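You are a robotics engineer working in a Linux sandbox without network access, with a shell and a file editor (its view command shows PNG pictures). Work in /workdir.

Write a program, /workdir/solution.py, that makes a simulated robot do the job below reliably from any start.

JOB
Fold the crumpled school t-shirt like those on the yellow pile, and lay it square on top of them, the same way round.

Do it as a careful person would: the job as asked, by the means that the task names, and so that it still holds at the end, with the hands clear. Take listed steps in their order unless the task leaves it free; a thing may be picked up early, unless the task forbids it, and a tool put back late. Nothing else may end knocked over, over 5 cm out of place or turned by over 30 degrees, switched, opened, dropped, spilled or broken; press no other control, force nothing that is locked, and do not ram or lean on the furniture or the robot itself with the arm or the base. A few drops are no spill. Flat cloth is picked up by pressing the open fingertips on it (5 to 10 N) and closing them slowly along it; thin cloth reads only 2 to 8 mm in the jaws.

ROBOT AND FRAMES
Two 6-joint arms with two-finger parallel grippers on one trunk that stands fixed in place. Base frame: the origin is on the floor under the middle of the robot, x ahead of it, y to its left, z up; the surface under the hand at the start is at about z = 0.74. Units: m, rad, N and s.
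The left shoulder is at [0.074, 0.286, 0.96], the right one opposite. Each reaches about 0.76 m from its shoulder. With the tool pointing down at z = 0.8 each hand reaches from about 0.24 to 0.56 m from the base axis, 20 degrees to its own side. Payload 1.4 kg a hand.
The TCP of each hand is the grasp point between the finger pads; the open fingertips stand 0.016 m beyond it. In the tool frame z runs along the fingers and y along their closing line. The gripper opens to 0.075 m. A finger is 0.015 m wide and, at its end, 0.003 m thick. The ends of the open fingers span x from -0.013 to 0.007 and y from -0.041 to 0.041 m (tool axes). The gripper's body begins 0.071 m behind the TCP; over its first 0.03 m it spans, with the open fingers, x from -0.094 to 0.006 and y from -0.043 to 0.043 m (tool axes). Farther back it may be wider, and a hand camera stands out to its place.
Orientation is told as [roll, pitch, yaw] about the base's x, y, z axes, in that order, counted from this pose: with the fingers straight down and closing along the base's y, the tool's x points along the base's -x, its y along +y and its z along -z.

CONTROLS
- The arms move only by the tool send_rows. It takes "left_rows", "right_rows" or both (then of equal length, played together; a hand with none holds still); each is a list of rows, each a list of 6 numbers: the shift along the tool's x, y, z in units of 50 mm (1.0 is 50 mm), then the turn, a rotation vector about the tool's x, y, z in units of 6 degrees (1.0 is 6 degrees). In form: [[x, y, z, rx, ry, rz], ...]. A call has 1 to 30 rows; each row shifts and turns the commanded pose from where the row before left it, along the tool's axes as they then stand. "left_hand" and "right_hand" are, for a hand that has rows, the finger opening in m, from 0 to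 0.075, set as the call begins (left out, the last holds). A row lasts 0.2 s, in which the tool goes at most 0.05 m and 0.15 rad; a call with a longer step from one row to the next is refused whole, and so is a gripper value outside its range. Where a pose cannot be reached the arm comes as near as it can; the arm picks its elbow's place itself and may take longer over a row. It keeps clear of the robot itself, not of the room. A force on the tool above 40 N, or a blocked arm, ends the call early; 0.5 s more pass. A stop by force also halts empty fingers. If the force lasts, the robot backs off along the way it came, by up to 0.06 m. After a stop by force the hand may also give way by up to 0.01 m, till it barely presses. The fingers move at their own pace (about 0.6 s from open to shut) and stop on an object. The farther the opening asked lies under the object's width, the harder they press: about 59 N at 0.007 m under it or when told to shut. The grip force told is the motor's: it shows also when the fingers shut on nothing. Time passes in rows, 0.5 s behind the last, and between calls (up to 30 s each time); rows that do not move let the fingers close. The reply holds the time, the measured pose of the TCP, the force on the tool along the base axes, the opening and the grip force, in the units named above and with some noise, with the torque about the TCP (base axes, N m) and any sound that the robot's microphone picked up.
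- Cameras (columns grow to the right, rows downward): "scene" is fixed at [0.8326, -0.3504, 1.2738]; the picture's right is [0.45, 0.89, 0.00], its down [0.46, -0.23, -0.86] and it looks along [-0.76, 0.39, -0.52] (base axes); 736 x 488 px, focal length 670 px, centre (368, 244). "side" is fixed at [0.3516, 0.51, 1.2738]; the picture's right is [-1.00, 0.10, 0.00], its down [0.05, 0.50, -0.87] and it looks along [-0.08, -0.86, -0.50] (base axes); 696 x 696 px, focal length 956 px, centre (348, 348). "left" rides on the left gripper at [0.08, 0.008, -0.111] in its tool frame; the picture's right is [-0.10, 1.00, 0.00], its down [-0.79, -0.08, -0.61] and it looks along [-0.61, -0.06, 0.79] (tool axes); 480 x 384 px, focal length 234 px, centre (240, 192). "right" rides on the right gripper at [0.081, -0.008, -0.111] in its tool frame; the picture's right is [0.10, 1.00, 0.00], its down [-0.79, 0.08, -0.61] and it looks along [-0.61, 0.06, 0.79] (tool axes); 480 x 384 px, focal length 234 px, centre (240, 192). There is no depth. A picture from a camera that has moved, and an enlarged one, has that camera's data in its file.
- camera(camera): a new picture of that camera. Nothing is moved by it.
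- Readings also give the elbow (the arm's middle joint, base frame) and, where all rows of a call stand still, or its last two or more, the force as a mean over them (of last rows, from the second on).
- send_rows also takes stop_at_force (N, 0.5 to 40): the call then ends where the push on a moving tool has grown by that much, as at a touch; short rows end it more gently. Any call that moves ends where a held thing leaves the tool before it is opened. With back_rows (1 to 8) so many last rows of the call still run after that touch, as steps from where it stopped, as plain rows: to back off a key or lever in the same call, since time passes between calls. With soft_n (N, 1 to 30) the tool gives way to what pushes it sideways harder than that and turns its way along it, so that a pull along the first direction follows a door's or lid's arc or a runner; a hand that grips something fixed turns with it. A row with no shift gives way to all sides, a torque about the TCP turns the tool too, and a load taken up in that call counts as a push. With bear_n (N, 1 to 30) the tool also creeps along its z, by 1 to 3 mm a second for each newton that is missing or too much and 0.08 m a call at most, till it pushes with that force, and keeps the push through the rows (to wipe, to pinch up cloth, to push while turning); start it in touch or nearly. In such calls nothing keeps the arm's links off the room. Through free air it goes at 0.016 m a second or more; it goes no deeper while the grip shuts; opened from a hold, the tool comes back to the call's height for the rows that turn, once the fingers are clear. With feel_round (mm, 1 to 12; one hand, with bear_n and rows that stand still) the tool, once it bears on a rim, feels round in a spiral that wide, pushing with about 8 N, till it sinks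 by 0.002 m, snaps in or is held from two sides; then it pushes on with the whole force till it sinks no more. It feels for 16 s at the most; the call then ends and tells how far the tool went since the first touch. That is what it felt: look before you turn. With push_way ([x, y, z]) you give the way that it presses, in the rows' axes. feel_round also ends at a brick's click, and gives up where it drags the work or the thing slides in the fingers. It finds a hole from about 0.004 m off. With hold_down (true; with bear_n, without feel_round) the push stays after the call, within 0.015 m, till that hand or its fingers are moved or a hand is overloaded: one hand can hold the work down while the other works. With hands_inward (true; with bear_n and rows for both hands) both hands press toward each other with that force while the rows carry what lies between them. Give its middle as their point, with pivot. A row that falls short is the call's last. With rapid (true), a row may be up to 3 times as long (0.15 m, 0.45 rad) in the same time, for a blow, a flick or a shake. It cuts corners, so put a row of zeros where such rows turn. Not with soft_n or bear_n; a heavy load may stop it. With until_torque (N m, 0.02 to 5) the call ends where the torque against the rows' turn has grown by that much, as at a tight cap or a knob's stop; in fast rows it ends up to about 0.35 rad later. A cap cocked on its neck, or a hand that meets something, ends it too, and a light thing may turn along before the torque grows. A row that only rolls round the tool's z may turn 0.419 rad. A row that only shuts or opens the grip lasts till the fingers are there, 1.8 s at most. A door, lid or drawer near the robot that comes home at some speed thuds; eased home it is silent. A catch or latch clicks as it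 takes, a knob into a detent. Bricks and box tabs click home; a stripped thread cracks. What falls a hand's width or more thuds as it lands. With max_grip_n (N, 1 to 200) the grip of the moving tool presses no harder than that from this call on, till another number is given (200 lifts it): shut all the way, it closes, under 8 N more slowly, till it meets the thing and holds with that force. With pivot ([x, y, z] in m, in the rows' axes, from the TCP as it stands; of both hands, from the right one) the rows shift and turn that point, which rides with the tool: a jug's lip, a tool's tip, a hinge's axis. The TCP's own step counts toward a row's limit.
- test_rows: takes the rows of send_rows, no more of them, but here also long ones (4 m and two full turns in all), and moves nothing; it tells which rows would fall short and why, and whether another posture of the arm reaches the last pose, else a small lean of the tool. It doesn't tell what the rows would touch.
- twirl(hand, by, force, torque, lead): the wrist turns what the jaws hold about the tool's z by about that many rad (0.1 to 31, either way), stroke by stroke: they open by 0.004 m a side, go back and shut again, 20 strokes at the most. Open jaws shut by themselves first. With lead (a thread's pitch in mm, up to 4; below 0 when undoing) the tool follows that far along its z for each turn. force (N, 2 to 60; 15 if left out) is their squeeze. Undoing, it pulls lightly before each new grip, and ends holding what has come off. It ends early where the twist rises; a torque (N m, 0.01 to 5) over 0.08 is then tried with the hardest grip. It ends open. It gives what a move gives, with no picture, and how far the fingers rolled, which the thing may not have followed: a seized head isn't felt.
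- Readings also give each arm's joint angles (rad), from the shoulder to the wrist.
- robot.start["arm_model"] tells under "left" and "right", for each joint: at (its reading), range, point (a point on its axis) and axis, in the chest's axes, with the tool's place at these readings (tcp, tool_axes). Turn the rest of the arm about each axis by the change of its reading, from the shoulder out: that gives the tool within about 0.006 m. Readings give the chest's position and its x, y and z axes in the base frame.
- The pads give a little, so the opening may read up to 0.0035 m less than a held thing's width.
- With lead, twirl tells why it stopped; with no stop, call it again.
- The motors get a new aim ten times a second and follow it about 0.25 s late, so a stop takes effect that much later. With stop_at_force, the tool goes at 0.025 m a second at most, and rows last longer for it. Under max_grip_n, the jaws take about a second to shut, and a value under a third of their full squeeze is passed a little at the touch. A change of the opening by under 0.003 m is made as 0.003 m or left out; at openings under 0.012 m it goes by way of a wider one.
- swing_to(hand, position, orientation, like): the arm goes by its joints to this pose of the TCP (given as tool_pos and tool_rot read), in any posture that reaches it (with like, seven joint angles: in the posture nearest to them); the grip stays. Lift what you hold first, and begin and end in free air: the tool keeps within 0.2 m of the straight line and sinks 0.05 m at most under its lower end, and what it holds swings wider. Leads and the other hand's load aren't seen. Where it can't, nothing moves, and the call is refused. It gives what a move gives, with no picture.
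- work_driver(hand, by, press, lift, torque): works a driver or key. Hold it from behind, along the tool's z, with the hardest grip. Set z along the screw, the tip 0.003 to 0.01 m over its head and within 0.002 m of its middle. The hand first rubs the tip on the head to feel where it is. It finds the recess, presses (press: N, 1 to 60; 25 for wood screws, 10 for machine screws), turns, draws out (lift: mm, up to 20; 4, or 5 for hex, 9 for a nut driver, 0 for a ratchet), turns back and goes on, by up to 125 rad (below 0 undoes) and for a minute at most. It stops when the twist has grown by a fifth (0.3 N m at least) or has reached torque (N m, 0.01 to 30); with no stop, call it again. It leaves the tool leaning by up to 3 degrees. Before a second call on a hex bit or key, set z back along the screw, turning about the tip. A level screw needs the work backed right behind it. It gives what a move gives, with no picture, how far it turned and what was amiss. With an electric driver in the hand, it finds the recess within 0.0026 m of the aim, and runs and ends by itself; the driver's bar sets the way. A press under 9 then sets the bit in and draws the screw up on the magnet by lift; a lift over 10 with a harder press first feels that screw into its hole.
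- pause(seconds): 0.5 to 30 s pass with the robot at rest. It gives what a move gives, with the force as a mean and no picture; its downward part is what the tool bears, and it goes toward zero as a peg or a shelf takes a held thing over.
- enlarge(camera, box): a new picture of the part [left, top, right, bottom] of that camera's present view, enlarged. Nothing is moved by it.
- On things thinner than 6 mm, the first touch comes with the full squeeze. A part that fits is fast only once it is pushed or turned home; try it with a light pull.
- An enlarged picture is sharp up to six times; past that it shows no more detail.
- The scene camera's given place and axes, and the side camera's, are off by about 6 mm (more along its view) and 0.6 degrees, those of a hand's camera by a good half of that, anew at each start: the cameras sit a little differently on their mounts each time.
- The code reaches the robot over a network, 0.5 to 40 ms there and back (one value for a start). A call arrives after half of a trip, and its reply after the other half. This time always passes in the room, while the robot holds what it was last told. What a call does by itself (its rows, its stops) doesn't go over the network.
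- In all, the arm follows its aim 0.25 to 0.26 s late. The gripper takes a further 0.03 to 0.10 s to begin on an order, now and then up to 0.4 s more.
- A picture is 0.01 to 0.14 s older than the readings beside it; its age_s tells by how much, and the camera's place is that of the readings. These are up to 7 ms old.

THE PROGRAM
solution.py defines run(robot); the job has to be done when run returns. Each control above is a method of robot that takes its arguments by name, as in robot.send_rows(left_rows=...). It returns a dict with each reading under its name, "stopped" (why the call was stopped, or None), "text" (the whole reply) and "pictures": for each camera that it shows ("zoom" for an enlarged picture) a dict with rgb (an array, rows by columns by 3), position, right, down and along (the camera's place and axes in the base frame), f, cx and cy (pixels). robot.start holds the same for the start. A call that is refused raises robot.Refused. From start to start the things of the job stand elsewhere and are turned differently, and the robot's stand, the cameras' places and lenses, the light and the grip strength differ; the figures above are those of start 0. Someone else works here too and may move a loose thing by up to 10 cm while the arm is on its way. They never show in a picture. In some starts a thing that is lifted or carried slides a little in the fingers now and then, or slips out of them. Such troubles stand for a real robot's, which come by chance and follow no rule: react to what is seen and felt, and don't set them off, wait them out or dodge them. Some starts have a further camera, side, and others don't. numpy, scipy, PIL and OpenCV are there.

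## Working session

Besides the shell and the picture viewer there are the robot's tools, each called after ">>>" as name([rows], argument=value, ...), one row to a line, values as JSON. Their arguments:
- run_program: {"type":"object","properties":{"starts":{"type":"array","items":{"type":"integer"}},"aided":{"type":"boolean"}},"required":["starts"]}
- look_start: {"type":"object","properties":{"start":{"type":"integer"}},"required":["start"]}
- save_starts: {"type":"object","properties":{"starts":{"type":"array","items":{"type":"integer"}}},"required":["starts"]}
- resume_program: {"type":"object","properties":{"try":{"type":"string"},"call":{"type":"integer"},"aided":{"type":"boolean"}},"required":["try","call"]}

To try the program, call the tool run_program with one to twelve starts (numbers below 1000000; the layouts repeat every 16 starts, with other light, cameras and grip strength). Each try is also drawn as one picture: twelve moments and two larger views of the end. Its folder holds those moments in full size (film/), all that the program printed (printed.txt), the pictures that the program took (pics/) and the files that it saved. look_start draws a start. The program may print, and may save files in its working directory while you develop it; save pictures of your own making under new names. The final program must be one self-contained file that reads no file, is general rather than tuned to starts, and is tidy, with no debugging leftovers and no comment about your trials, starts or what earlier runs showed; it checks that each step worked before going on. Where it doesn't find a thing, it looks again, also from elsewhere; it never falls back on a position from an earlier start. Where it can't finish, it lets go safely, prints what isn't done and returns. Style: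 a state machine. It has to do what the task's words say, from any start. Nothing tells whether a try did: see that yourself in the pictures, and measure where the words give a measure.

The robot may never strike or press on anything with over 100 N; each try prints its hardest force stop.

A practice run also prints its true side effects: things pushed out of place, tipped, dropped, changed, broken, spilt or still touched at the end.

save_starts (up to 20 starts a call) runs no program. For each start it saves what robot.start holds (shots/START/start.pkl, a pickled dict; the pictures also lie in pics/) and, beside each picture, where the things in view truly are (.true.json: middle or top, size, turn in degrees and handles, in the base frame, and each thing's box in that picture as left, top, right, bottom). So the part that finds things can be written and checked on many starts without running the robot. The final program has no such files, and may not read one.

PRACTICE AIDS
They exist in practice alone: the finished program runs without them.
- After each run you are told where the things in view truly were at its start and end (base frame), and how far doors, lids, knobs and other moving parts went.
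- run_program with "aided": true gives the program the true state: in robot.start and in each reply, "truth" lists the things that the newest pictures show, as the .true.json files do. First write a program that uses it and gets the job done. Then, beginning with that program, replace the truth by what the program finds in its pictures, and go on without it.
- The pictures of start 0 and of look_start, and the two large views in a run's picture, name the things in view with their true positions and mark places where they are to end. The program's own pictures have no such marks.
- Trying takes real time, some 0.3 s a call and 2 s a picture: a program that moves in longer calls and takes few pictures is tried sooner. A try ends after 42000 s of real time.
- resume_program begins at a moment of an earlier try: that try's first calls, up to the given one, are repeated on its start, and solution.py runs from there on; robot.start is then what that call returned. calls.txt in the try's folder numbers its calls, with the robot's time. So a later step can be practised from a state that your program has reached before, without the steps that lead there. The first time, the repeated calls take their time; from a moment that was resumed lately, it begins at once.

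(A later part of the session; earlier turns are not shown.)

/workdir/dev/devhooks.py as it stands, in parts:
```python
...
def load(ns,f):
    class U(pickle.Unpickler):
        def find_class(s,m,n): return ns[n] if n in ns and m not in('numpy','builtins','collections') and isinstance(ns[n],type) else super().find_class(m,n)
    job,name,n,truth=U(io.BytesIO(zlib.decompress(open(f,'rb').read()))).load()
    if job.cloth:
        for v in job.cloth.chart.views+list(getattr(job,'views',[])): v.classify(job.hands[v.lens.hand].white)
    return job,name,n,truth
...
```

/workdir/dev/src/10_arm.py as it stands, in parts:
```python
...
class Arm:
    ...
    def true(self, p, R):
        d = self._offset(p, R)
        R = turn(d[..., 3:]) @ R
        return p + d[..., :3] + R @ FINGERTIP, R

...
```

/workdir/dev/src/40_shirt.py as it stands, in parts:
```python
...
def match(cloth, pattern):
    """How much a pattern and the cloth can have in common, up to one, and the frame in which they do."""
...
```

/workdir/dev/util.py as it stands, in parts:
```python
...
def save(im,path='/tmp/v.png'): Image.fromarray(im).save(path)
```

```bash
cd /workdir; cat dev/src/10_arm.py; ls shots; ls dev
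```

```text
import collections
import copy
import itertools
import re
import time

import cv2
import numpy as np
from scipy import ndimage, optimize
from scipy.spatial import distance
from scipy.spatial.transform import Rotation, Slerp

# ---------------------------------------------------------------- the arms

TABLE = 0.74
SIDE = {'left': 1.0, 'right': -1.0}
OTHER = {'left': 'right', 'right': 'left'}
UP = np.array([0.0, 0.0, 1.0])
DOWN = np.diag([-1.0, 1.0, -1.0])
UPPER, FORE, FORE_BEND, WRIST, HAND, HAND_OFFSET = 0.264, 0.2522, 0.240, 0.0739, 0.1665, 0.0436
LIMITS = np.array([[-2.0, -1.536, 0.0, -1.536, -1.536, -2.059], [2.0, 2.059, 2.75, 1.536, 1.536, 2.059]])
FINGERTIP = np.array([-0.003, 0.0, 0.016])
HAND_CAMERA = np.array([0.08, 0.0, -0.111])
SHELF = np.array([[-0.15, -0.445, 0.79], [0.172, 0.445, 0.872]])
OPEN = 0.075
# Spheres round the arm: link (the tool, the wrist, the forearm, the upper arm), centre in its axes, radius.
JAW_BALLS = [(-0.02, 0.014, 0.02, 0.008), (0.005, 0.041, 0.01, 0.007), (-0.008, 0.067, -0.053, 0.007),
             (-0.087, 0.06, -0.06, 0.007), (-0.045, 0.022, -0.075, 0.028)]
LINK_BALLS = [(0, -0.099, -0.08, 0.007), (0, -0.046, -0.143, 0.031), (0, -0.047, -0.172, 0.033),
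              (0, 0.005, -0.122, 0.013), (0, 0.033, -0.119, 0.013), (0, 0.061, -0.117, 0.013),
              (0, 0.087, -0.117, 0.018), (1, -0.068, 0.081, 0.035), (1, -0.067, 0.049, 0.032),
              (1, -0.005, 0.015, 0.047), (2, -0.007, 0.252, 0.048), (2, 0, 0.206, 0.038), (2, -0.01, 0.155, 0.033),
              (2, -0.012, 0.11, 0.03), (2, -0.045, 0.036, 0.077), (2, -0.019, 0, 0.065), (3, 0.011, 0.22, 0.044),
              (3, 0.015, 0.155, 0.033), (3, 0, 0.105, 0.041), (3, 0, 0.04, 0.048), (3, -0.008, -0.022, 0.062)]
BALLS = np.array([(0, x, side * y, z, radius) for x, y, z, radius in JAW_BALLS for side in (1, -1)]
                 + [(link, x, 0, z, radius) for link, x, z, radius in LINK_BALLS])
FINGERS, GRIPPER, WHOLE_HAND, UPPER_ARM = slice(4), slice(17), slice(20), slice(26, None)
CLEARANCE = 0.008
# Spread of the arm's errors: six joint zeros, the wrist's give under the gripper's weight, the camera's mount.
ERROR_SPREAD = np.r_[np.radians([0.5, 0.25, 0.25, 2.7, 1.5, 2.1, 0.45]), [0.003] * 3, np.radians([0.28] * 3)]
MID_REACH = np.array([0.45, 0.3, 0.9])


def unit(v):
    v = np.asarray(v, float)
    return v / np.maximum(np.linalg.norm(v, axis=-1, keepdims=True), 1e-9)


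def dot(a, b):
    return (a * b).sum(-1)


def heading(angle):
    return np.stack([np.cos(angle), np.sin(angle)], -1)


def bearing(v):
    return np.arctan2(v[..., 1], v[..., 0])


def across(v):
    return np.stack([-v[..., 1], v[..., 0]], -1)


def wrap(angle, period=2 * np.pi):
    return (angle + period / 2) % period - period / 2


def at(xy, z):
    xy = np.asarray(xy, float)[..., :2]
    return np.concatenate([xy, np.broadcast_to(np.asarray(z, float), xy.shape[:-1])[..., None]], -1)


def resampled(wanted, known, rows):
    """Rows that belong to known marks, interpolated at the wanted ones."""
    return np.stack([np.interp(wanted, known, column) for column in rows.T], -1)


def turn(vector):
    vector = np.asarray(vector, float)
    return Rotation.from_rotvec(vector.reshape(-1, 3)).as_matrix().reshape(vector.shape + (3,))


def shoulder_axis(hand):
    return np.array([0.06, 0.3 * SIDE[hand], 0.96])


def nearer_hand(xy):
    return min(SIDE, key=lambda hand: np.linalg.norm(xy[:2] - shoulder_axis(hand)[:2]))


def posed(yaw, lean=(0.0, 0.0)):
    """Fingers down and turned by yaw, then swung by the length of lean towards its direction."""
    yaw = np.asarray(yaw, float)
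    return turn(at(-across(np.asarray(lean, float)), 0.0)) @ turn(yaw[..., None] * UP) @ DOWN


def forward(hand, q):
    """Tool place and axes for joint angles, with the joints' places and axes."""
    out, side = at(heading(q[..., 0]), 0.0), at(across(heading(q[..., 0])), 0.0)

    def link(angle):
        return np.sin(angle)[..., None] * out + np.cos(angle)[..., None] * UP

    pitch = q[..., 1:4].sum(-1)
    base = shoulder_axis(hand) + 0 * out
    shoulder = base + 0.02 * out
    elbow = shoulder + UPPER * link(q[..., 1])
    wrist = elbow + FORE * link(q[..., 1] + q[..., 2] - FORE_BEND)
    centre = wrist + WRIST * link(pitch)
    hinge = link(pitch + np.pi / 2)
    z = np.cos(q[..., 4:5]) * link(pitch) + np.sin(q[..., 4:5]) * side
    x = np.cos(q[..., 5:6]) * hinge + np.sin(q[..., 5:6]) * np.cross(z, hinge)
    places = np.stack([base, shoulder, elbow, wrist, centre, centre], -2)
    axes = np.stack([UP + 0 * out, side, side, side, hinge, z], -2)
    return centre + HAND * z + HAND_OFFSET * x, np.stack([x, np.cross(z, x), z], -1), places, axes


def inverse(hand, p, R):
    """Joint angles for a tool pose, and how far they stay inside the arm's range."""
    x, z = R[..., 0], R[..., 2]
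    w = p - HAND * z - HAND_OFFSET * x - shoulder_axis(hand)
    swing = bearing(w)
    out, side = at(heading(swing), 0.0), at(across(heading(swing)), 0.0)
    pitch = wrap(np.arctan2(dot(z, out), z[..., 2]) - 2.2) + 2.2
    r = np.hypot(w[..., 0], w[..., 1]) - 0.02 - WRIST * np.sin(pitch)
    h = w[..., 2] - WRIST * np.cos(pitch)
    span = np.hypot(r, h)
    bend = np.arccos(np.clip((span ** 2 - UPPER ** 2 - FORE ** 2) / (2 * UPPER * FORE), -1, 1))
    shoulder = np.arctan2(r, h) - np.arctan2(FORE * np.sin(bend), UPPER + FORE * np.cos(bend))
    hinge = np.cos(pitch)[..., None] * out - np.sin(pitch)[..., None] * UP
    q = np.stack([swing, shoulder, bend + FORE_BEND, pitch - shoulder - bend - FORE_BEND,
                  np.arcsin(np.clip(dot(z, side), -1, 1)), np.arctan2(dot(np.cross(hinge, x), z), dot(hinge, x))], -1)
    inside = np.minimum(q - LIMITS[0], LIMITS[1] - q).min(-1)
    return q, np.minimum(inside, 10 * (UPPER + FORE - span))


def balls(hand, q):
    """Centres of the spheres that enclose the arm."""
    p, R, places, axes = forward(hand, q)
    parts, side = [p[..., None, :] + BALLS[GRIPPER, 1:4] @ np.swapaxes(R, -1, -2)], axes[..., 1:2, :]
    for link in (1, 2, 3):
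        start, own = places[..., 4 - link, None, :], BALLS[BALLS[:, 0] == link]
        way = unit(places[..., 5 - link, None, :] - start)
        parts.append(start + own[:, 1:2] * np.cross(side, way) + own[:, 3:4] * way)
    return np.concatenate(parts, -2)


def gap_between(one, two, these=slice(None), those=slice(None)):
    """The least distance between these spheres of one arm and those of another."""
    one, two = one[..., these, :].astype(np.float32), two[..., those, :].astype(np.float32)
    squares = dot(one, one)[..., None] + dot(two, two)[..., None, :] - 2 * one @ np.swapaxes(two, -1, -2)
    return ((np.sqrt(np.abs(squares)) - BALLS[those, 4].astype(np.float32)).min(-1) - BALLS[these, 4]).min(-1)


def own_gap(hand, q, relief):
    """Least distance of the hand from the shelf, the mast, its own upper arm, and what a map of heights holds."""
    centres = balls(hand, q)
    near, size = centres[..., WHOLE_HAND, :], BALLS[WHOLE_HAND, 4]
    shelf = np.linalg.norm(np.maximum(np.maximum(SHELF[0] - near, near - SHELF[1]), 0), axis=-1) - size
    mast = np.linalg.norm(centres[..., :2] - [-0.03, 0.0], axis=-1) - BALLS[:, 4] - 0.03
    ground = near[..., 2] - size - ROOM.sample(relief, near, 0) - 0.004
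    ground[..., FINGERS] += 0.06
    arm = gap_between(centres, centres, GRIPPER, UPPER_ARM)
    return np.minimum(np.minimum(shelf.min(-1), mast.min(-1)), np.minimum(ground.min(-1), arm))


def shelf_distance(xy):
    return np.linalg.norm(np.maximum(np.maximum(SHELF[0, :2] - xy, xy - SHELF[1, :2]), 0), axis=-1)


def strain(hand, tips):
    """How hard fingertip places are for a hand: nothing when they are easy, and steeply rising beyond its reach."""
    radius, height = np.linalg.norm(tips[..., :2] - shoulder_axis(hand)[:2], axis=-1), tips[..., 2] - TABLE
    farthest = np.interp(height, [0, 0.05, 0.1, 0.3, 0.45, 0.6], [0.68, 0.72, 0.75, 0.76, 0.72, 0.62])
    faults = (radius - farthest, np.interp(height, [0.3, 0.5], [0.18, 0.225]) - radius,
              np.interp(height, [0.1, 0.3], [0.065, 0.035]) - shelf_distance(tips[..., :2]))
    return (radius - np.clip(radius, 0.3, 0.5)) ** 2 + 10 * np.maximum(faults, 0).sum(0)


def crowding(tips):
    """How near each hand's fingertips come to the line of the other arm."""
    total = 0
    for hand in SIDE:
        base = shoulder_axis(hand)[:2]
        arm, other = tips[hand][..., :2] - base, tips[OTHER[hand]][..., :2] - base
        gap = np.linalg.norm(other - arm * np.clip(dot(other, arm) / dot(arm, arm), 0, 1)[..., None], axis=-1)
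        total = total + 15 * np.maximum(0.22 - gap, 0) ** 2
    return total


def route_strain(tips):
    """How hard it is for both hands to go through their places together."""
    return (crowding(tips) + sum(strain(hand, places) for hand, places in tips.items())).sum(-1)


def crease_strain(ends, leans=(-0.14, -0.1, -0.05, 0, 0.05, 0.1, 0.14)):
    """How hard it is to pinch the ends of a crease, where the wrists may stand off along it only, by these lengths."""
    total = route_strain(ends)
    for hand, tip in ends.items():
        reach, away = tip[..., :2] - shoulder_axis(hand)[:2], unit(tip - ends[OTHER[hand]])[..., :2]
        costs = [5 * np.maximum(np.linalg.norm(reach + lean * away, axis=-1) - 0.47, 0) + 12 * lean ** 2
                 for lean in leans]
        total = total + np.min(costs, 0).sum(-1)
    return total


def joint_effects(hand, p, R):
    """How an error of each joint, and the wrist's give, shift and turn the tool."""
    _, _, places, axes = forward(hand, inverse(hand, p, R)[0])
    effects = np.concatenate([np.cross(axes, p[..., None, :] - places), axes], -1)
    lever = places[..., 4, :] + 0.047 * R[..., 2] - places[..., 3, :]
    torque = dot(axes[..., 3, :], np.cross(lever, -11.8 * UP))
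    return np.concatenate([effects, effects[..., 3:4, :] * torque[..., None, None]], -2)


def error_basis(hand, p, R):
    """How each of the arm's errors shifts and turns the tool (or its camera); at mid reach its place reads true."""
    joints = joint_effects(hand, p, R)
    joints[..., :3] -= joint_effects(hand, MID_REACH * [1, SIDE[hand], 1], DOWN)[:, :3]
    tool = np.swapaxes(R, -1, -2)
    mount = np.concatenate([np.concatenate([tool, 0 * tool], -1),
                            np.concatenate([np.cross(tool, -(R @ HAND_CAMERA)[..., None, :]), tool], -1)], -2)
    return np.swapaxes(np.concatenate([joints, mount], -2), -1, -2)


class Arm:
    """One arm: its commanded pose, and the map between poses as read and true fingertip poses."""

    def __init__(self, hand, reading):
        self.hand = hand
        self.errors = np.zeros(len(ERROR_SPREAD))
        self.note(reading)
        self.aim = self.read
        self.unsure = True
        self.holding = False
        self.white = None
        self.relief = np.full(ROOM.shape, TABLE)

    def note(self, reading):
        angles = reading[self.hand + '_tool_rot']
        self.read = np.array(reading[self.hand + '_tool_pos']), Rotation.from_euler('xyz', angles).as_matrix() @ DOWN
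        self.width, self.push = reading[self.hand + '_width'], reading[self.hand + '_force'][2]

    def _offset(self, p, R):
        return error_basis(self.hand, p, R)[..., :7] @ self.errors[:7]

    def true(self, p, R):
        d = self._offset(p, R)
        R = turn(d[..., 3:]) @ R
        return p + d[..., :3] + R @ FINGERTIP, R

    def command(self, tip, R):
        p = tip - R @ FINGERTIP
        aim = p, R
        for _ in range(2):
            d = self._offset(*aim)
            aim = p - d[..., :3], turn(-d[..., 3:]) @ R
        return aim

    def solve(self, tip, R):
        """Joint angles for true fingertip poses and their slack: below zero a pose cannot be taken."""
        tip, R = np.broadcast_arrays(tip[..., None], R)
        q, inside = inverse(self.hand, *self.command(tip[..., 0], R))
        inside = np.minimum(inside, LIMITS[1, 3] - q[..., 3] - 0.06 / np.maximum(q[..., 2] - FORE_BEND, 0.25))
        return q, np.minimum(inside - 0.05, 10 * own_gap(self.hand, q, self.relief))

    def is_near(self, p, R):
        return np.linalg.norm(self.read[0] - p) < 0.012 and Rotation.from_matrix(self.read[1].T @ R).magnitude() < 0.2

    @property
    def pose(self):
        return self.true(*self.aim)

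    @property
    def tip(self):
        return self.true(*self.read)[0]

    @property
    def joints(self):
        return inverse(self.hand, *self.aim)[0]

    @property
    def balls(self):
        return balls(self.hand, self.joints)

    def axes_along(self, first, tips, yaws, tilts, firm, other):
        """Tool axes for a path: in reach, clear of the other arm, steady, near these yaws and tilts."""
        leans, shares = np.radians(np.r_[-20:91:10, -15:31:15, -15:31:15]), np.repeat([0, 0.5, 1], [12, 4, 4])
        outward = unit(tips[:, :2] - shoulder_axis(self.hand)[:2])
        turns = np.repeat(np.radians(np.arange(-120, 121, 15)), len(leans))
        leans = shares[:, None] * tilts[:, None] + leans[:, None] * outward[:, None]
        leans = np.tile(leans, (len(turns) // len(shares), 1))
        options = posed(yaws[:, None] + turns, leans)
        joints, slack = self.solve(tips[:, None], options)
        costs = 100 * np.maximum(0.02 - slack, 0) + 0.6 * np.maximum(0.8 - joints[..., 2], 0)
        costs += 0.3 * ((leans - tilts[:, None]) ** 2).sum(-1) + firm * turns ** 2
        if other is not None:
            near = slack > -0.05
            other = np.broadcast_to(other, (len(tips),) + other.shape[-2:])
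            gaps = gap_between(balls(self.hand, joints[near]), other[near.nonzero()[0]])
            costs[near] += 10 * np.maximum(0.025 - gaps, 0) + 300 * np.maximum(CLEARANCE - gaps, 0)
        totals, before, choices = np.zeros(1), self.solve(tips[0], first)[0][None], []
        for q, cost in zip(joints, costs):
            steps = totals[:, None] + distance.cdist(before[:, 3:], q[:, 3:], 'sqeuclidean')
            choices.append(steps.argmin(0))
            totals, before = steps.min(0) + cost, q
        picks = [totals.argmin()]
        for choice in choices[:0:-1]:
            picks.append(choice[picks[-1]])
        return options[np.arange(len(tips)), picks[::-1]]
0
1
10
11
12
13
14
15
2
3
4
5
6
7
8
9
__pycache__
big.py
bot.py
build.py
cal.py
cal_fit.pkl
cal_sets.pkl
calfit.py
devhooks.py
dry.py
dry2.py
dry3.py
dryall.sh
ed.py
exp1.py
exp2.py
exp3.py
exp4.py
exp5.py
exp_cal.py
fake.py
final_v10.py
kin.py
last.py
lays.py
layshow.py
lg.sh
maps.py
off.py
replay.py
rollmap.py
rows.py
rp2.py
seq.py
show.py
spreads.py
src
src_v1
src_v10
src_v2
src_v3
src_v4
src_v5
src_v6
src_v7
src_v7b
src_v8
src_v9
src_v9b
stockfeat.py
tex.py
util.py
```

```bash
cd /workdir; python - <<'E'
from PIL import Image
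import glob,json
rows=[]
W=Image.new('RGB',(4*480,384*3))
for j,d in enumerate(['runs/034_start4/pics','runs/035_start13/pics','shots/14/pics']):
    for i,c in enumerate(['scene','side','left','right']):
        fs=glob.glob(f'{d}/*{c}.png')
        if fs:
            im=Image.open(fs[0]).convert('RGB'); im.thumbnail((480,384)); W.paste(im,(480*i,384*j))
W.save('/tmp/v.png')
for n in (4,12,13,14,0):
    seen={}
    for f in glob.glob(f'shots/{n}/**/*.true.json',recursive=True):
        t=json.load(open(f))
        for x in (t if isinstance(t,list) else t.get('things',t)):
            seen[(x['name'],str(x.get('centre')))]={k:v for k,v in x.items() if k in('centre','size','yaw','top','top_z')}
    print(n,seen)
E
ls shots/14 runs/032_start68; 
```

```text
4 {('yellow school t-shirt', '[0.343, 0.374, 0.77]'): {'centre': [0.343, 0.374, 0.77], 'top_z': 0.818}}
12 {('yellow school t-shirt', '[0.502, 0.113, 0.77]'): {'centre': [0.502, 0.113, 0.77], 'top_z': 0.818}}
13 {('yellow school t-shirt', '[0.356, 0.339, 0.77]'): {'centre': [0.356, 0.339, 0.77], 'top_z': 0.818}}
14 {('yellow school t-shirt', '[0.43, 0.334, 0.77]'): {'centre': [0.43, 0.334, 0.77], 'top_z': 0.818}}
0 {('yellow school t-shirt', '[0.441, -0.003, 0.77]'): {'centre': [0.441, -0.003, 0.77], 'top_z': 0.818}, ('folded school t-shirt', '[0.355, -0.465, 0.771]'): {'centre': [0.355, -0.465, 0.771], 'size': [0.189, 0.229, 0.021], 'yaw': -89.0}, ('folded school t-shirt', '[0.365, -0.461, 0.75]'): {'centre': [0.365, -0.461, 0.75], 'size': [0.189, 0.229, 0.021], 'yaw': -91.0}}
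runs/032_start68:
calls.txt
film.png
printed.txt
solution.py

shots/14:
pics
start.pkl
```

View /tmp/v.png

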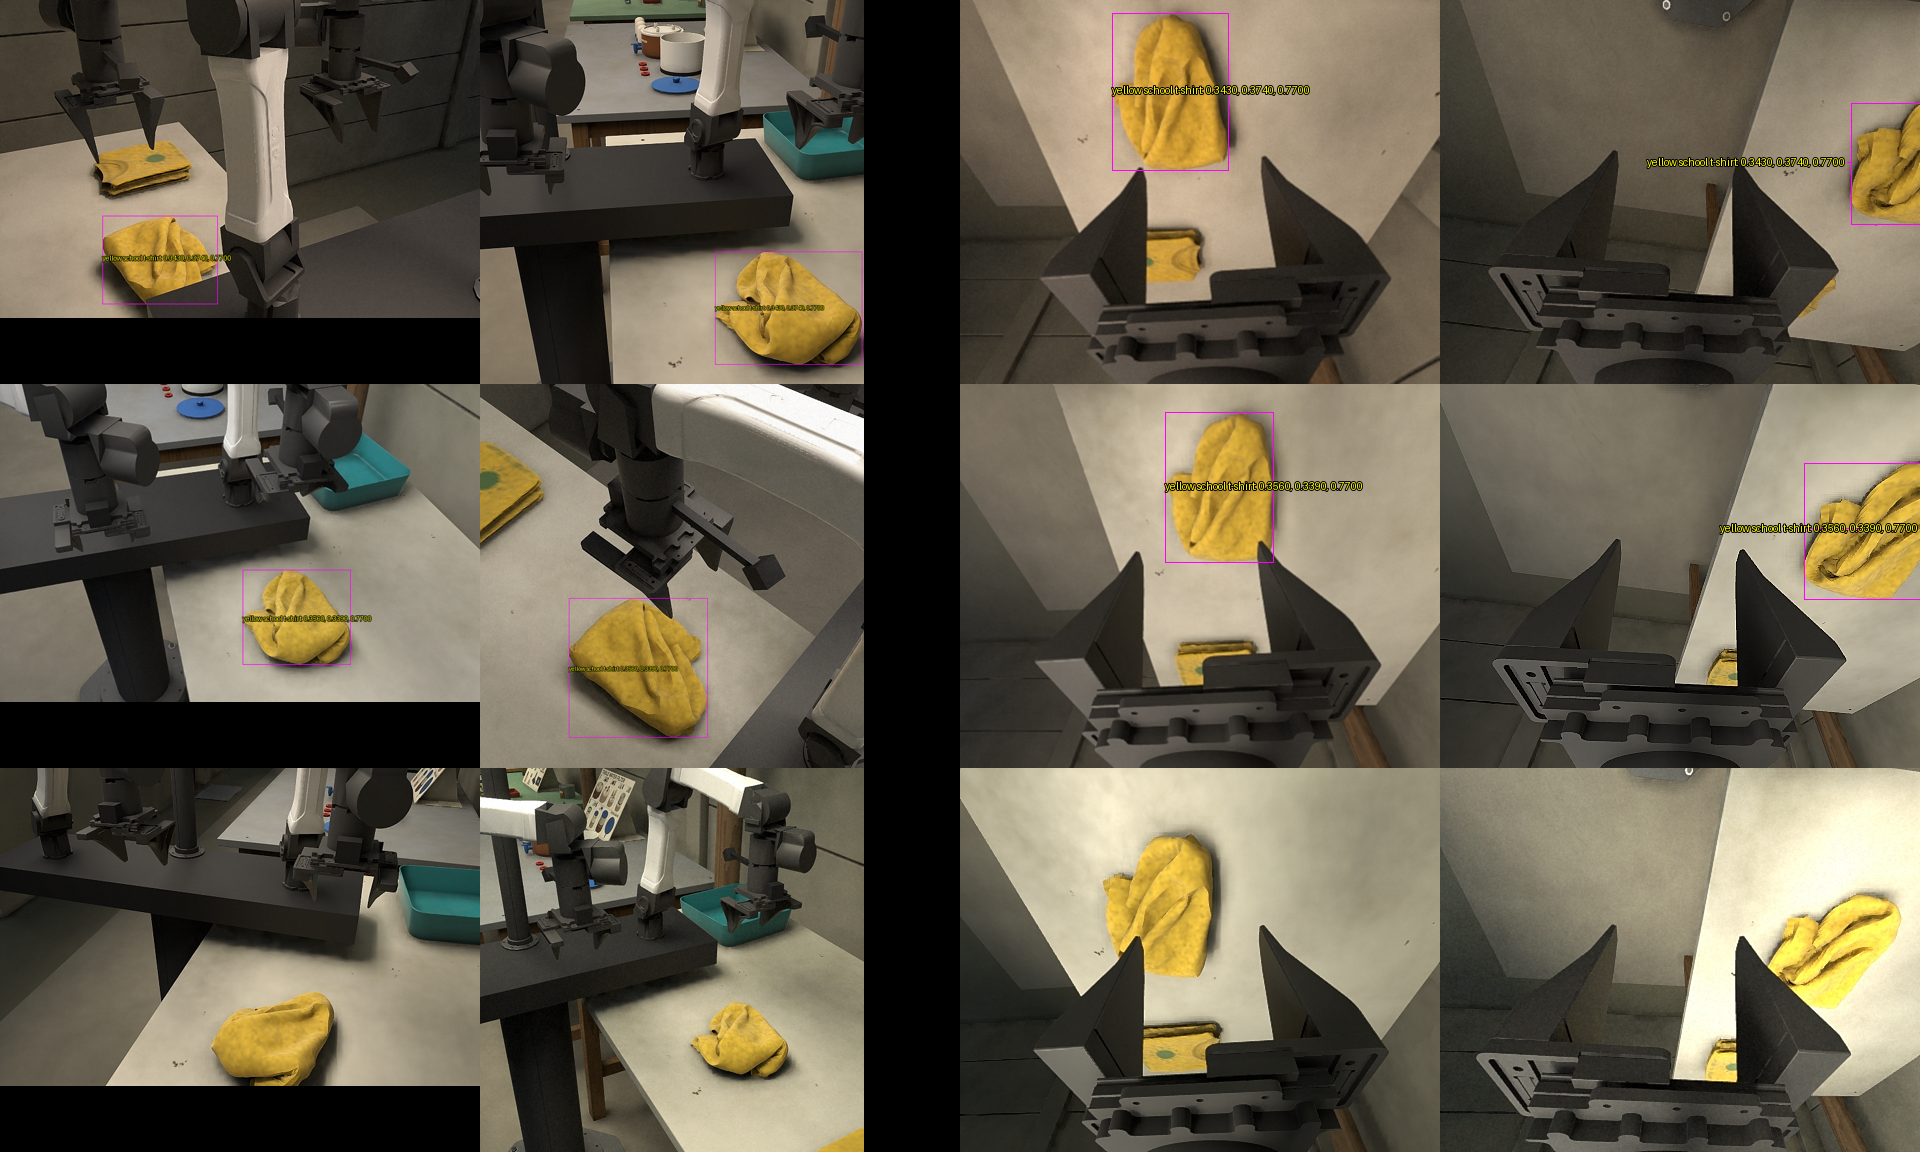

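```bash
cd /workdir; for v in v6 v7 v8 v9 v10; do echo $v; grep -A3 "^DRAG" dev/src_$v/50_job.py | head -4; done; python - <<'E'
import glob,pickle,numpy as np,os,re,ast
np.set_printoptions(precision=3,suppress=True,linewidth=200)
for d in sorted(glob.glob('runs/02[689]_*')+glob.glob('runs/03[01]_*')):
    if not os.path.exists(d+'/log.txt'): continue
    prev=None; out=[]
    for l in open(d+'/log.txt'):
        m=re.match(r'\[(\d+) (\d+)s.*?\] (\w+) truth (.*) (\{.*\})',l)
        if m:
            b=ast.literal_eval(m[5])
            if m[3]=='stacked':
                f=f'{d}/m{int(m[1]):04d}_stacked.pkl'
                t=pickle.load(open(f,'rb'))['truth']
                top=b.get(0.77); low=b.get(0.75)
                if top is None: continue
                a=np.radians(top[2]+90); A=np.array([[np.cos(a),np.sin(a)],[-np.sin(a),np.cos(a)]])
                c=(np.array(t['corners'])[:,:2]-top[:2])@A.T
                c=c[np.lexsort((c[:,1],c[:,0]>0))]
                f3=lambda x:(np.array(x)*1000).round().astype(int).tolist()
                mv=f3(np.array(top[:2])-prev[0.77][:2])+[top[2]-prev[0.77][2]] if prev and 0.77 in prev else None
                ml=f3(np.array(low[:2])-prev[0.75][:2]) if prev and low and 0.75 in prev else None
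                out.append(f"  {m[1]} moved {mv} {ml} ctr {f3((np.array(t['centre'][:2])-top[:2])@A.T)} corners {f3(c)} neck {f3((np.array(t['neck'][:2])-top[:2])@A.T)} z{t['neck'][2]}")
            prev=b
    if out: print(d); print('\n'.join(out[:1]+out[1:][-1:]))
E
```

```text
v6
DRAG_HEIGHT = 0.065
TIME_LIMIT, STEP_LIMIT = 1100, 90


v7
v8
v9
DRAG = np.array([(-0.05, 0.005, 0, 0, 0), (-0.03, 0.05, 0, 0, 0), (0.25, 0.065, 0.06, 0, 0), (0.5, 0.065, 0.125, 0.2, 0.1),
                 (0.72, 0.065, 0.1, 0.6, 0.2), (0.88, 0.038, 0.05, 0.9, 0.5), (1, 0.018, 0, 1, 0.6)])
# Seconds after which the job is given up: while the shirt is being opened out, and while it is being folded.
OPENING_TIME, FOLDING_TIME, STEP_LIMIT = 850, 1000, 150
v10
DRAG = np.array([(-0.05, 0.005, 0, 0, 0), (-0.03, 0.05, 0, 0, 0), (0.25, 0.065, 0.06, 0, 0),
                 (0.5, 0.065, 0.125, 0.2, 0.1), (0.72, 0.065, 0.1, 0.6, 0.2), (0.88, 0.038, 0.05, 0.9, 0.5),
                 (1, 0.018, 0, 1, 0.6)])
# The job is given up after so many seconds of the robot's time or the computer's, or after so many steps.
runs/026_start0
  137 moved [0, 0, 0.0] [0, 0] ctr [-8, -2] corners [[-92, -94], [-106, 100], [80, -112], [79, 106]] neck [117, -12] z0.784
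  148 moved [0, 0, 0.0] [0, 0] ctr [-5, -1] corners [[-90, -93], [-104, 99], [81, -111], [80, 106]] neck [117, -11] z0.784
runs/026_start15
  137 moved [0, 0, 0.0] [0, 0] ctr [-3, -18] corners [[-119, -80], [-79, 95], [76, -139], [122, 54]] neck [107, -52] z0.783
  181 moved [0, 0, 0.0] [0, 0] ctr [-4, -10] corners [[-114, -86], [-91, 95], [91, -117], [111, 76]] neck [108, -29] z0.783
runs/026_start2
  190 moved [-2, 0, 0.0] [-1, 1] ctr [0, -4] corners [[-104, -73], [-92, 88], [85, -105], [94, 98]] neck [104, -22] z0.783
  201 moved [0, 0, 0.0] [0, 0] ctr [2, -1] corners [[-102, -71], [-91, 91], [85, -104], [96, 101]] neck [105, -19] z0.783
runs/026_start7
  144 moved [-1, 0, 0.0] [0, 0] ctr [0, 7] corners [[-86, -86], [-112, 82], [111, -83], [96, 109]] neck [113, 9] z0.783
  155 moved [0, 0, 0.0] [0, 0] ctr [1, 8] corners [[-85, -85], [-111, 81], [112, -85], [97, 110]] neck [113, 9] z0.783
runs/026_start8
  141 moved [-9, 1, -1.0] [-1, 0] ctr [24, -6] corners [[-72, -93], [-90, 72], [126, -93], [127, 72]] neck [135, -9] z0.767
runs/028_start16
  212 moved [0, 0, 0.0] [0, 0] ctr [-5, -13] corners [[-110, -80], [-90, 89], [88, -114], [111, 55]] neck [107, -33] z0.783
  223 moved [0, 0, 0.0] [0, 0] ctr [-2, -4] corners [[-102, -77], [-94, 90], [104, -89], [108, 76]] neck [113, -8] z0.783
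runs/028_start17
  182 moved [0, 0, 0.0] [0, 0] ctr [6, 24] corners [[-102, -53], [-84, 102], [111, -57], [101, 116]] neck [121, 41] z0.791
  204 moved [0, 0, 0.0] [0, 0] ctr [10, 19] corners [[-106, -53], [-71, 105], [107, -74], [113, 100]] neck [121, 23] z0.783
runs/028_start22
  169 moved [-2, 0, 0.0] [-1, 0] ctr [-6, 7] corners [[-104, -72], [-99, 90], [99, -87], [101, 89]] neck [106, -9] z0.784
runs/028_start23
  154 moved [-6, 1, -1.0] [0, -1] ctr [2, -5] corners [[-95, -98], [-105, 68], [119, -78], [108, 87]] neck [119, 8] z0.779
runs/028_start24
  137 moved [0, 0, 0.0] [0, 0] ctr [-4, 2] corners [[-110, -81], [-105, 85], [94, -101], [116, 68]] neck [116, 3] z0.783
  148 moved [0, 0, 0.0] [0, 0] ctr [-6, 2] corners [[-111, -81], [-111, 84], [95, -99], [110, 72]] neck [111, 7] z0.783
runs/028_start25
  146 moved [-1, 0, 0.0] [-1, 0] ctr [-16, -5] corners [[-130, -74], [-101, 84], [78, -115], [100, 61]] neck [95, -51] z0.783
  168 moved [0, 0, 0.0] [0, 0] ctr [-7, 4] corners [[-111, -81], [-105, 82], [111, -84], [98, 81]] neck [105, -29] z0.783
runs/029_start28
  152 moved [10, -8, 4.0] [3, -4] ctr [-7, 72] corners [[-15, -77], [-106, 98], [-46, 233], [115, -37]] neck [102, 18] z0.783
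  196 moved [0, 0, 0.0] [0, 0] ctr [-8, 89] corners [[-15, -55], [-108, 130], [-44, 246], [110, -24]] neck [95, 31] z0.783
runs/029_start32
  180 moved [-4, 0, 0.0] [0, 0] ctr [-2, -4] corners [[-111, -83], [-98, 85], [99, -105], [119, 66]] neck [113, -21] z0.782
  191 moved [0, 0, 0.0] [0, 0] ctr [-2, 0] corners [[-107, -86], [-101, 84], [107, -91], [113, 82]] neck [113, -6] z0.782
runs/029_start34
  185 moved [-1, 0, 0.0] [0, 0] ctr [-9, 5] corners [[-100, -90], [-127, 74], [106, -87], [77, 114]] neck [106, 18] z0.783
  196 moved [0, 0, 0.0] [0, 0] ctr [-3, 4] corners [[-100, -89], [-111, 85], [106, -94], [94, 104]] neck [114, 8] z0.783
runs/029_start35
  269 moved [-5, 0, 1.0] [-1, 0] ctr [-8, 16] corners [[-105, -74], [-117, 95], [106, -73], [96, 116]] neck [107, 32] z0.783
  313 moved [0, 0, 0.0] [0, 0] ctr [-8, 13] corners [[-105, -75], [-113, 95], [110, -73], [101, 102]] neck [108, 23] z0.783
runs/029_start39
  142 moved [-1, 0, 1.0] [0, 0] ctr [-10, -4] corners [[-117, -81], [-105, 88], [96, -91], [104, 75]] neck [100, -18] z0.783
  153 moved [0, 0, 0.0] [0, 0] ctr [-6, -2] corners [[-104, -88], [-105, 86], [105, -80], [104, 80]] neck [105, -13] z0.783
runs/029_start40
  150 moved [0, 0, 0.0] [0, 0] ctr [-6, -14] corners [[-128, -75], [-84, 92], [79, -126], [114, 68]] neck [108, -46] z0.783
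  161 moved [0, 0, 0.0] [0, 0] ctr [-4, -4] corners [[-117, -83], [-93, 91], [101, -99], [102, 95]] neck [113, -15] z0.783
runs/029_start42
  199 moved [0, 0, 0.0] [0, 0] ctr [-12, 23] corners [[-81, -79], [-135, 82], [106, -52], [63, 135]] neck [93, 57] z0.783
  243 moved [0, 0, 0.0] [0, 0] ctr [-5, 9] corners [[-84, -84], [-122, 86], [107, -67], [91, 98]] neck [104, 15] z0.803
runs/029_start47
  155 moved [-2, 1, 0.0] [-2, 1] ctr [-14, 7] corners [[-91, -97], [-130, 70], [106, -64], [74, 111]] neck [99, 31] z0.783
  177 moved [0, 0, 0.0] [0, 0] ctr [-2, 3] corners [[-93, -95], [-96, 94], [112, -81], [106, 90]] neck [110, 9] z0.783
runs/030_start49
  184 moved [-4, 0, 0.0] [-1, -1] ctr [0, 2] corners [[-104, -75], [-94, 92], [98, -99], [91, 101]] neck [110, 3] z0.783
runs/030_start51
  191 moved [-1, 0, 0.0] [0, 0] ctr [-4, 10] corners [[-97, -81], [-104, 91], [106, -63], [97, 109]] neck [108, 31] z0.784
  203 moved [0, 0, 0.0] [0, 0] ctr [-5, 3] corners [[-102, -82], [-100, 89], [103, -77], [92, 106]] neck [107, 19] z0.784
runs/030_start54
  190 moved [0, 0, 0.0] [0, 0] ctr [1, 12] corners [[-95, -87], [-101, 89], [114, -65], [101, 106]] neck [119, 26] z0.774
  202 moved [0, 0, 0.0] [0, 0] ctr [-1, 9] corners [[-97, -88], [-101, 89], [111, -75], [100, 103]] neck [118, 14] z0.777
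runs/030_start55
  141 moved [-1, 0, 0.0] [0, 0] ctr [-5, 0] corners [[-104, -87], [-95, 101], [86, -111], [106, 80]] neck [110, -15] z0.783
  153 moved [1, 0, 0.0] [0, 0] ctr [-2, 0] corners [[-99, -89], [-96, 100], [96, -106], [107, 86]] neck [114, -11] z0.782
runs/030_start56
  148 moved [-1, 0, 0.0] [0, 0] ctr [-3, -6] corners [[-111, -80], [-94, 84], [90, -115], [122, 53]] neck [113, -33] z0.781
  160 moved [0, 0, 0.0] [0, 0] ctr [-5, 1] corners [[-109, -81], [-101, 86], [102, -96], [109, 78]] neck [113, -5] z0.782
runs/030_start57
  171 moved [0, 0, 0.0] [0, 0] ctr [8, -7] corners [[-110, -73], [-81, 85], [99, -100], [126, 55]] neck [120, -20] z0.78
  219 moved [0, 0, 0.0] [0, 0] ctr [-5, -10] corners [[-120, -81], [-88, 90], [93, -102], [106, 63]] neck [110, -17] z0.783
runs/030_start59
  138 moved [0, 0, 0.0] [0, 0] ctr [-3, 1] corners [[-95, -94], [-107, 90], [98, -101], [74, 113]] neck [114, -3] z0.783
  150 moved [0, 0, 0.0] [0, 0] ctr [3, 1] corners [[-91, -94], [-103, 89], [105, -105], [75, 114]] neck [117, -2] z0.781
```

```bash
cd /workdir; python dev/seq.py 029 4 400 0.17 '32,34,35,39,40,42,47:stacked$' ; cp /tmp/v.png /tmp/a.png; python dev/seq.py 030 4 400 0.17 '49,51,54,55,56,57,59:stacked$'; python - <<'E'
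from PIL import Image
a,b=Image.open('/tmp/a.png'),Image.open('/tmp/v.png')
W=Image.new('RGB',(max(a.width,b.width),a.height+b.height)); W.paste(a,(0,0)); W.paste(b,(0,a.height)); W.save('/tmp/v.png'); print(W.size)
E
cat dev/off.py; cat dev/src/20_sight.py
```

```text
(1604, 1600)
import sys,pickle,time,glob; sys.path.insert(0,'/workdir/dev')
from util import *
np.set_printoptions(precision=3, suppress=True, linewidth=200)
exec(''.join(open(f).read() for f in sorted(glob.glob('/workdir/dev/src/*.py'))))
def views008(s,pick=(1,2,3,6,9,10,12)):
    L=pickle.load(open(f'/workdir/runs/008_start{s}/log.pkl','rb'))
    L=[l for l in L if l[0] in SIDE][2:]
    arms={h:Arm(h,L[0][2]) for h in SIDE}; V=[]
    for k,(c,p,r,t) in enumerate(L):
        if k//2 in pick:
            for a in arms.values(): a.note(r)
            V.append(View(c,p,arms))
    for h in SIDE:
        w=table_white([v for v in V if v.hand==h])
        for v in V:
            if v.hand==h: v.classify(w)
    return V,arms,L
def loadmap(path):
    d=pickle.load(open(path,'rb')); V=[]
    for w in d['views']:
        v=View.__new__(View); v.lens=Lens.__new__(Lens); v.lens.__dict__.update({k:x for k,x in w.items() if k not in('rgb','clear','white')}); v.rgb=w['rgb']; v.clear=np.unpackbits(w['clear']).reshape(v.rgb.shape[:2])>0; v.classify(w['white']); V.append(v)
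    g=Grid(d['low'],d['low']+(np.array(d['shape'])-0.5)*d['cell'],d['cell'])
    return V,g,d['truth']
def loadstate(path):
    ns=globals()
    class U(pickle.Unpickler):
        def find_class(s,m,n): return ns[n] if n in ns and m not in('numpy','builtins') and isinstance(ns[n],type) else super().find_class(m,n)
    return U(open(path,'rb')).load()[0]

# ---------------------------------------------------------------- pictures and maps

# The open gripper in the left hand's picture, in focal lengths from the centre; mirrored for the right.
GRIPPER_OUTLINE = (np.array([(172, 154), (188, 164), (190, 294), (228, 292), (230, 266), (294, 262), (285, 152),
                             (301, 144), (440, 272), (424, 320), (396, 420), (98, 420), (102, 342), (50, 284)])
                   - [240, 192]) / 233.6


def disc(radius):
    size = 2 * int(round(radius)) + 1
    return cv2.getStructuringElement(cv2.MORPH_ELLIPSE, (size, size))


def grown(mask, radius):
    """The mask widened by so many cells, or narrowed for a radius below zero."""
    change = cv2.dilate if radius > 0 else cv2.erode
    return change(mask.astype(np.uint8), disc(abs(radius))) > 0


def blur(image, sigma):
    return cv2.GaussianBlur(image.astype(np.float32), (0, 0), sigma)


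class Grid:
    """Square cells over a part of the table; rows run along x and columns along y."""

    def __init__(self, low, high, cell):
        self.low, self.cell = np.array(low, float), cell
        self.shape = tuple(np.ceil((np.array(high) - self.low) / cell).astype(int))
        self.xy = self.place(np.moveaxis(np.indices(self.shape), 0, -1))

    def place(self, index):
        return self.low + np.asarray(index) * self.cell

    def index(self, xy):
        return (np.asarray(xy)[..., :2] - self.low) / self.cell

    def sample(self, layer, xy, order=1):
        return ndimage.map_coordinates(layer.astype(np.float32), np.moveaxis(self.index(xy), -1, 0), order=order)

    def fill(self, polygon):
        mask = np.zeros(self.shape, np.uint8)
        cv2.fillPoly(mask, [np.round(self.index(polygon)[:, ::-1] * 16).astype(np.int32)], 1, shift=4)
        return mask > 0

    def outline(self, mask):
        contours = cv2.findContours(mask.astype(np.uint8), cv2.RETR_EXTERNAL, cv2.CHAIN_APPROX_NONE)[0]
        return self.place(max(contours, key=cv2.contourArea)[:, 0, ::-1])


ROOM = Grid((0.0, -1.0), (1.05, 1.0), 0.003)


def around(centre, reach, cell=0.002):
    return Grid(np.asarray(centre)[:2] - reach, np.asarray(centre)[:2] + reach, cell)


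class Lens:
    """Where a hand's camera stood for a picture: as it was given, and corrected by an offset."""

    def __init__(self, arm, picture):
        self.hand, self.read = arm.hand, arm.read
        self.f, self.centre = picture['f'], np.array([picture['cx'], picture['cy']]) - 0.5
        self.given = np.array(picture['position']), np.array([picture[k] for k in ('right', 'down', 'along')])
        self.basis = error_basis(arm.hand, *arm.read)
        self.correct(self.basis @ arm.errors)

    def correct(self, offset):
        self.offset = offset
        R = turn(offset[3:])
        self.pivot = self.read[0] + offset[:3]
        self.position, self.axes = self.pivot + R @ (self.given[0] - self.read[0]), self.given[1] @ R.T

    def project(self, points):
        local = (points - self.position) @ self.axes.T
        depth = np.maximum(local[..., 2:], 1e-3)
        return self.centre + self.f * local[..., :2] / depth

    def ground(self, pixels):
        """Where pixels meet the table, and how that changes with the offset."""
        rays = at((pixels - self.centre) / self.f, 1.0) @ self.axes
        points = self.position + rays * (TABLE - self.position[2]) / rays[:, 2:]
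        slopes = rays[:, :2] / rays[:, 2:]
        slide = np.concatenate([np.broadcast_to(np.eye(2), (len(rays), 2, 2)), -slopes[..., None]], 2)
        swing = np.swapaxes(np.cross(np.eye(3), (points - self.pivot)[:, None]), 1, 2)
        return points[:, :2], np.concatenate([slide, slide @ swing], 2)


class View:
    """A hand camera's picture, with the pixels that show cloth and those that the robot hides."""

    def __init__(self, hand, picture, arms):
        self.lens, self.rgb = Lens(arms[hand], picture), np.asarray(picture['rgb'])
        self.clear = ~self._own_parts(arms[OTHER[hand]])

    def flat(self, layer, grid, z=TABLE):
        pixels = self.lens.project(at(grid.xy, z)).astype(np.float32)
        return cv2.remap(layer.astype(np.float32), pixels, None, cv2.INTER_LINEAR)

    def quality(self, grid, z=TABLE):
        """For each cell, the squared sine of the angle under which it is seen; zero where it is not."""
        rays = at(grid.xy, z) - self.lens.position
        return rays[..., 2] ** 2 / dot(rays, rays) * (self.flat(self.clear, grid, z) > 0.99)

    def cover(self, solids):
        """The pixels that convex solids cover, each given by points."""
        lens, mask = self.lens, np.zeros(self.rgb.shape[:2], np.uint8)
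        for points in solids:
            points = points[(points - lens.position) @ lens.axes[2] > 0.03]
            if len(points) > 2:
                cv2.fillConvexPoly(mask, cv2.convexHull((16 * lens.project(points)).astype(np.int32)), 1, shift=4)
        return mask > 0

    def _own_parts(self, other):
        ring = at(heading(np.linspace(0, 2 * np.pi, 12, endpoint=False)), 0.0)
        shell = np.r_[ring, np.roll(ring, 1, 1), np.roll(ring, 2, 1)] * (BALLS[:, 4, None, None] + 0.016)
        spheres = balls(other.hand, inverse(other.hand, *other.read)[0])[:, None] + shell
        solids = [spheres[GRIPPER].reshape(-1, 3), *spheres[GRIPPER.stop:]]
        solids.append(np.stack(np.meshgrid(*np.linspace(*SHELF, 12).T), -1).reshape(-1, 3))
        hidden = self.cover(solids).astype(np.uint8)
        outline = self.lens.centre + self.lens.f * GRIPPER_OUTLINE * [SIDE[self.lens.hand], 1]
        cv2.fillPoly(hidden, [outline.astype(np.int32)], 1)
        hidden[[0, -1]] = hidden[:, [0, -1]] = 1
        return hidden > 0

    def classify(self, white):
        self.colour = (blur(self.rgb, 0.7) + 2) / white
        red, green, blue = np.moveaxis(self.colour, -1, 0)
        self.light = self.colour.mean(-1)
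        self.pale = self.colour.min(-1) > 0.72 * self.colour.max(-1)
        self.cloth = (blue < 0.72 * green) & (green > 0.68 * red) & (self.light > 0.06)
        self.badge = (green > 1.1 * red) & (blue < 0.85 * green) & (self.light > 0.15)
        self.cloth |= self.badge


def table_white(views):
    """The table's colour as one camera shows it: that of the brightest pale pixels in its views."""
    pixels = np.concatenate([view.rgb[view.clear][::7] for view in views]) + 2.0
    pixels = pixels[pixels.min(1) > 0.55 * pixels.max(1)]
    light = pixels.mean(1)
    return np.median(pixels[light > 0.8 * np.percentile(light, 98)], 0).astype(np.float32)


class Grain:
    """The faint mottling of the bare table that a view shows, seen from above."""

    def __init__(self, view):
        self.lens, self.lens_then = view.lens, copy.copy(view.lens)
        bare = view.clear & ~grown(view.cloth, 5)
        bare &= grown(grown(view.pale & (view.light > 0.58), 3), -7)
        self.seen = seen = view.flat(bare, ROOM) > 0.99
        level = view.flat(np.log(view.rgb.mean(-1) + 3), ROOM) * seen
        wide = blur(seen, 6) + 1e-6
        fine = (blur(level, 1.2) / (blur(seen, 1.2) + 1e-6) - blur(level, 6) / wide) * seen
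        self.pattern = np.clip(4000 * (fine - blur(fine, 6) / wide) * seen, -120, 120).astype(np.int8)

    def pixels(self, cells):
        return self.lens_then.project(at(ROOM.place(cells), TABLE))

    def link(self, other, half=14, reach=24):
        """Pixels of both views that show the same patches of the table, or None."""
        size, edge, pairs = (2 * half, 2 * half), half + reach, []
        usable = (cv2.blur(self.seen * 1.0, size) > 0.8) & (cv2.blur(other.seen * 1.0, size) > 0.5)
        usable[:edge] = usable[-edge:] = usable[:, :edge] = usable[:, -edge:] = False
        one, two = self.pattern.astype(np.float32), other.pattern.astype(np.float32)
        for i, j in np.argwhere(usable[::half, ::half]) * half:
            patch = one[i - half:i + half, j - half:j + half]
            if (np.abs(patch) == 120).mean() > 0.03:
                continue
            score = cv2.matchTemplate(two[i - edge:i + edge, j - edge:j + edge], patch, cv2.TM_CCORR_NORMED)
            _, best, _, (u, v) = cv2.minMaxLoc(score)
            if best > 0.55 and 0 < min(u, v) and max(u, v) < 2 * reach:
                before, after = score[[v - 1, v], [u, u - 1]], score[[v + 1, v], [u, u + 1]]
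                shift = np.array([v, u]) - reach + 0.5 * (before - after) / (before + after - 2 * best - 1e-9)
                pairs.append([i, j, i + shift[0], j + shift[1]])
        if len(pairs) < 4:
            return None
        here, there = np.reshape(pairs, (-1, 2, 2)).swapaxes(0, 1).copy() - 0.5
        model, agreed = cv2.estimateAffinePartial2D(here, there, ransacReprojThreshold=2.5)
        if model is None or agreed.sum() < 4:
            return None
        return self, other, self.pixels(here[agreed[:, 0] > 0]), other.pixels(there[agreed[:, 0] > 0])


class Bundle:
    """Fits both arms' errors so that their cameras agree on the table; it keeps its first views and the latest."""

    def __init__(self, arms, views):
        self.arms, self.kept = arms, len(views)
        for _ in range(2):
            self.grains, self.links = [], []
            self.add(views, len(views), 8)

    def add(self, views, partners=5, steps=5):
        for new in map(Grain, views):
            nearest = sorted(self.grains, key=lambda old: -(old.seen & new.seen).sum())[:partners]
            self.links += filter(None, map(new.link, nearest))
            self.grains.append(new)
        self.grains[self.kept:-14] = []
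        self.links = [link for link in self.links if link[0] in self.grains and link[1] in self.grains]
        self._fit(steps)

    def _fit(self, steps):
        count, lenses = len(ERROR_SPREAD), [grain.lens for grain in self.grains]
        rows = {grain: np.arange(6 * k, 6 * k + 6) for k, grain in enumerate(self.grains)}
        basis = np.concatenate([np.kron([lens.hand == hand for hand in SIDE], lens.basis) for lens in lenses])
        spread, play = np.tile(ERROR_SPREAD, 2) ** 2, np.tile([0.0008] * 3 + [0.0035] * 3, (len(lenses), 1)) ** 2
        offsets, strays = np.concatenate([lens.offset for lens in lenses]), np.ones((len(lenses), 1))
        for step in range(steps):
            prior = np.linalg.inv(basis * spread @ basis.T + np.diag((play * strays).ravel()))
            normal, pull, agreed = prior.copy(), prior @ offsets, [np.zeros((0, 2))]
            for one, two, here, there in self.links:
                (a, slope_a), (b, slope_b) = one.lens.ground(here), two.lens.ground(there)
                miss = np.linalg.norm(a - b, axis=1)
                weight = 1 / (1 + (miss / max(0.002, 0.02 * 0.5 ** step)) ** 2) / 0.003 ** 2
                slope, both = np.concatenate([slope_a, -slope_b], 2), np.r_[rows[one], rows[two]]
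                normal[np.ix_(both, both)] += np.einsum('nia,nib->ab', slope * weight[:, None, None], slope)
                pull[both] += np.einsum('n,nia,ni->a', weight, slope, a - b)
                agreed.append(a[miss < 0.003] if np.median(miss) < 0.003 else a[:0])
            offsets = offsets - np.linalg.solve(normal, pull)
            errors = spread * (basis.T @ prior @ offsets)
            strays = np.maximum(((offsets - basis @ errors).reshape(-1, 6) ** 2 / play).mean(1, keepdims=True) / 2, 1)
            for lens, offset in zip(lenses, offsets.reshape(-1, 6)):
                lens.correct(offset)
        self.arms['left'].errors, self.arms['right'].errors = errors[:count], errors[count:]
        self.agreed = np.concatenate(agreed)


class Map:
    """What several views show at one height, seen from above: cloth is what all of them take for cloth."""

    def __init__(self, views, grid, z=TABLE + 0.004):
        self.grid, self.views = grid, views
        self.seen = np.zeros(grid.shape, bool)
        bare, best = np.zeros(grid.shape, bool), np.zeros(grid.shape)
        self.colour, self.badge = np.zeros(grid.shape + (3,), np.float32), np.zeros(grid.shape, bool)
        for view in views:
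            quality = view.quality(grid, z)
            seen = quality > 0.06
            self.seen |= seen
            bare |= seen & (view.flat(view.cloth, grid, z) < 0.5)
            better = seen & (quality > best)
            best[better] = quality[better]
            self.colour[better] = view.flat(view.colour, grid, z)[better]
            self.badge |= seen & (view.flat(view.badge, grid, z) > 0.5)
        self.cloth = grown(grown(self.seen & ~bare, -1), 1)
        self.badge &= self.cloth

    def blobs(self, least=0.006):
        labels, count = ndimage.label(grown(self.cloth, 1))
        masks = [ndimage.binary_fill_holes(self.cloth & (labels == k + 1)) for k in range(count)
                 if (labels == k + 1).sum() * self.grid.cell ** 2 > least]
        return sorted(masks, key=np.sum, reverse=True)
```

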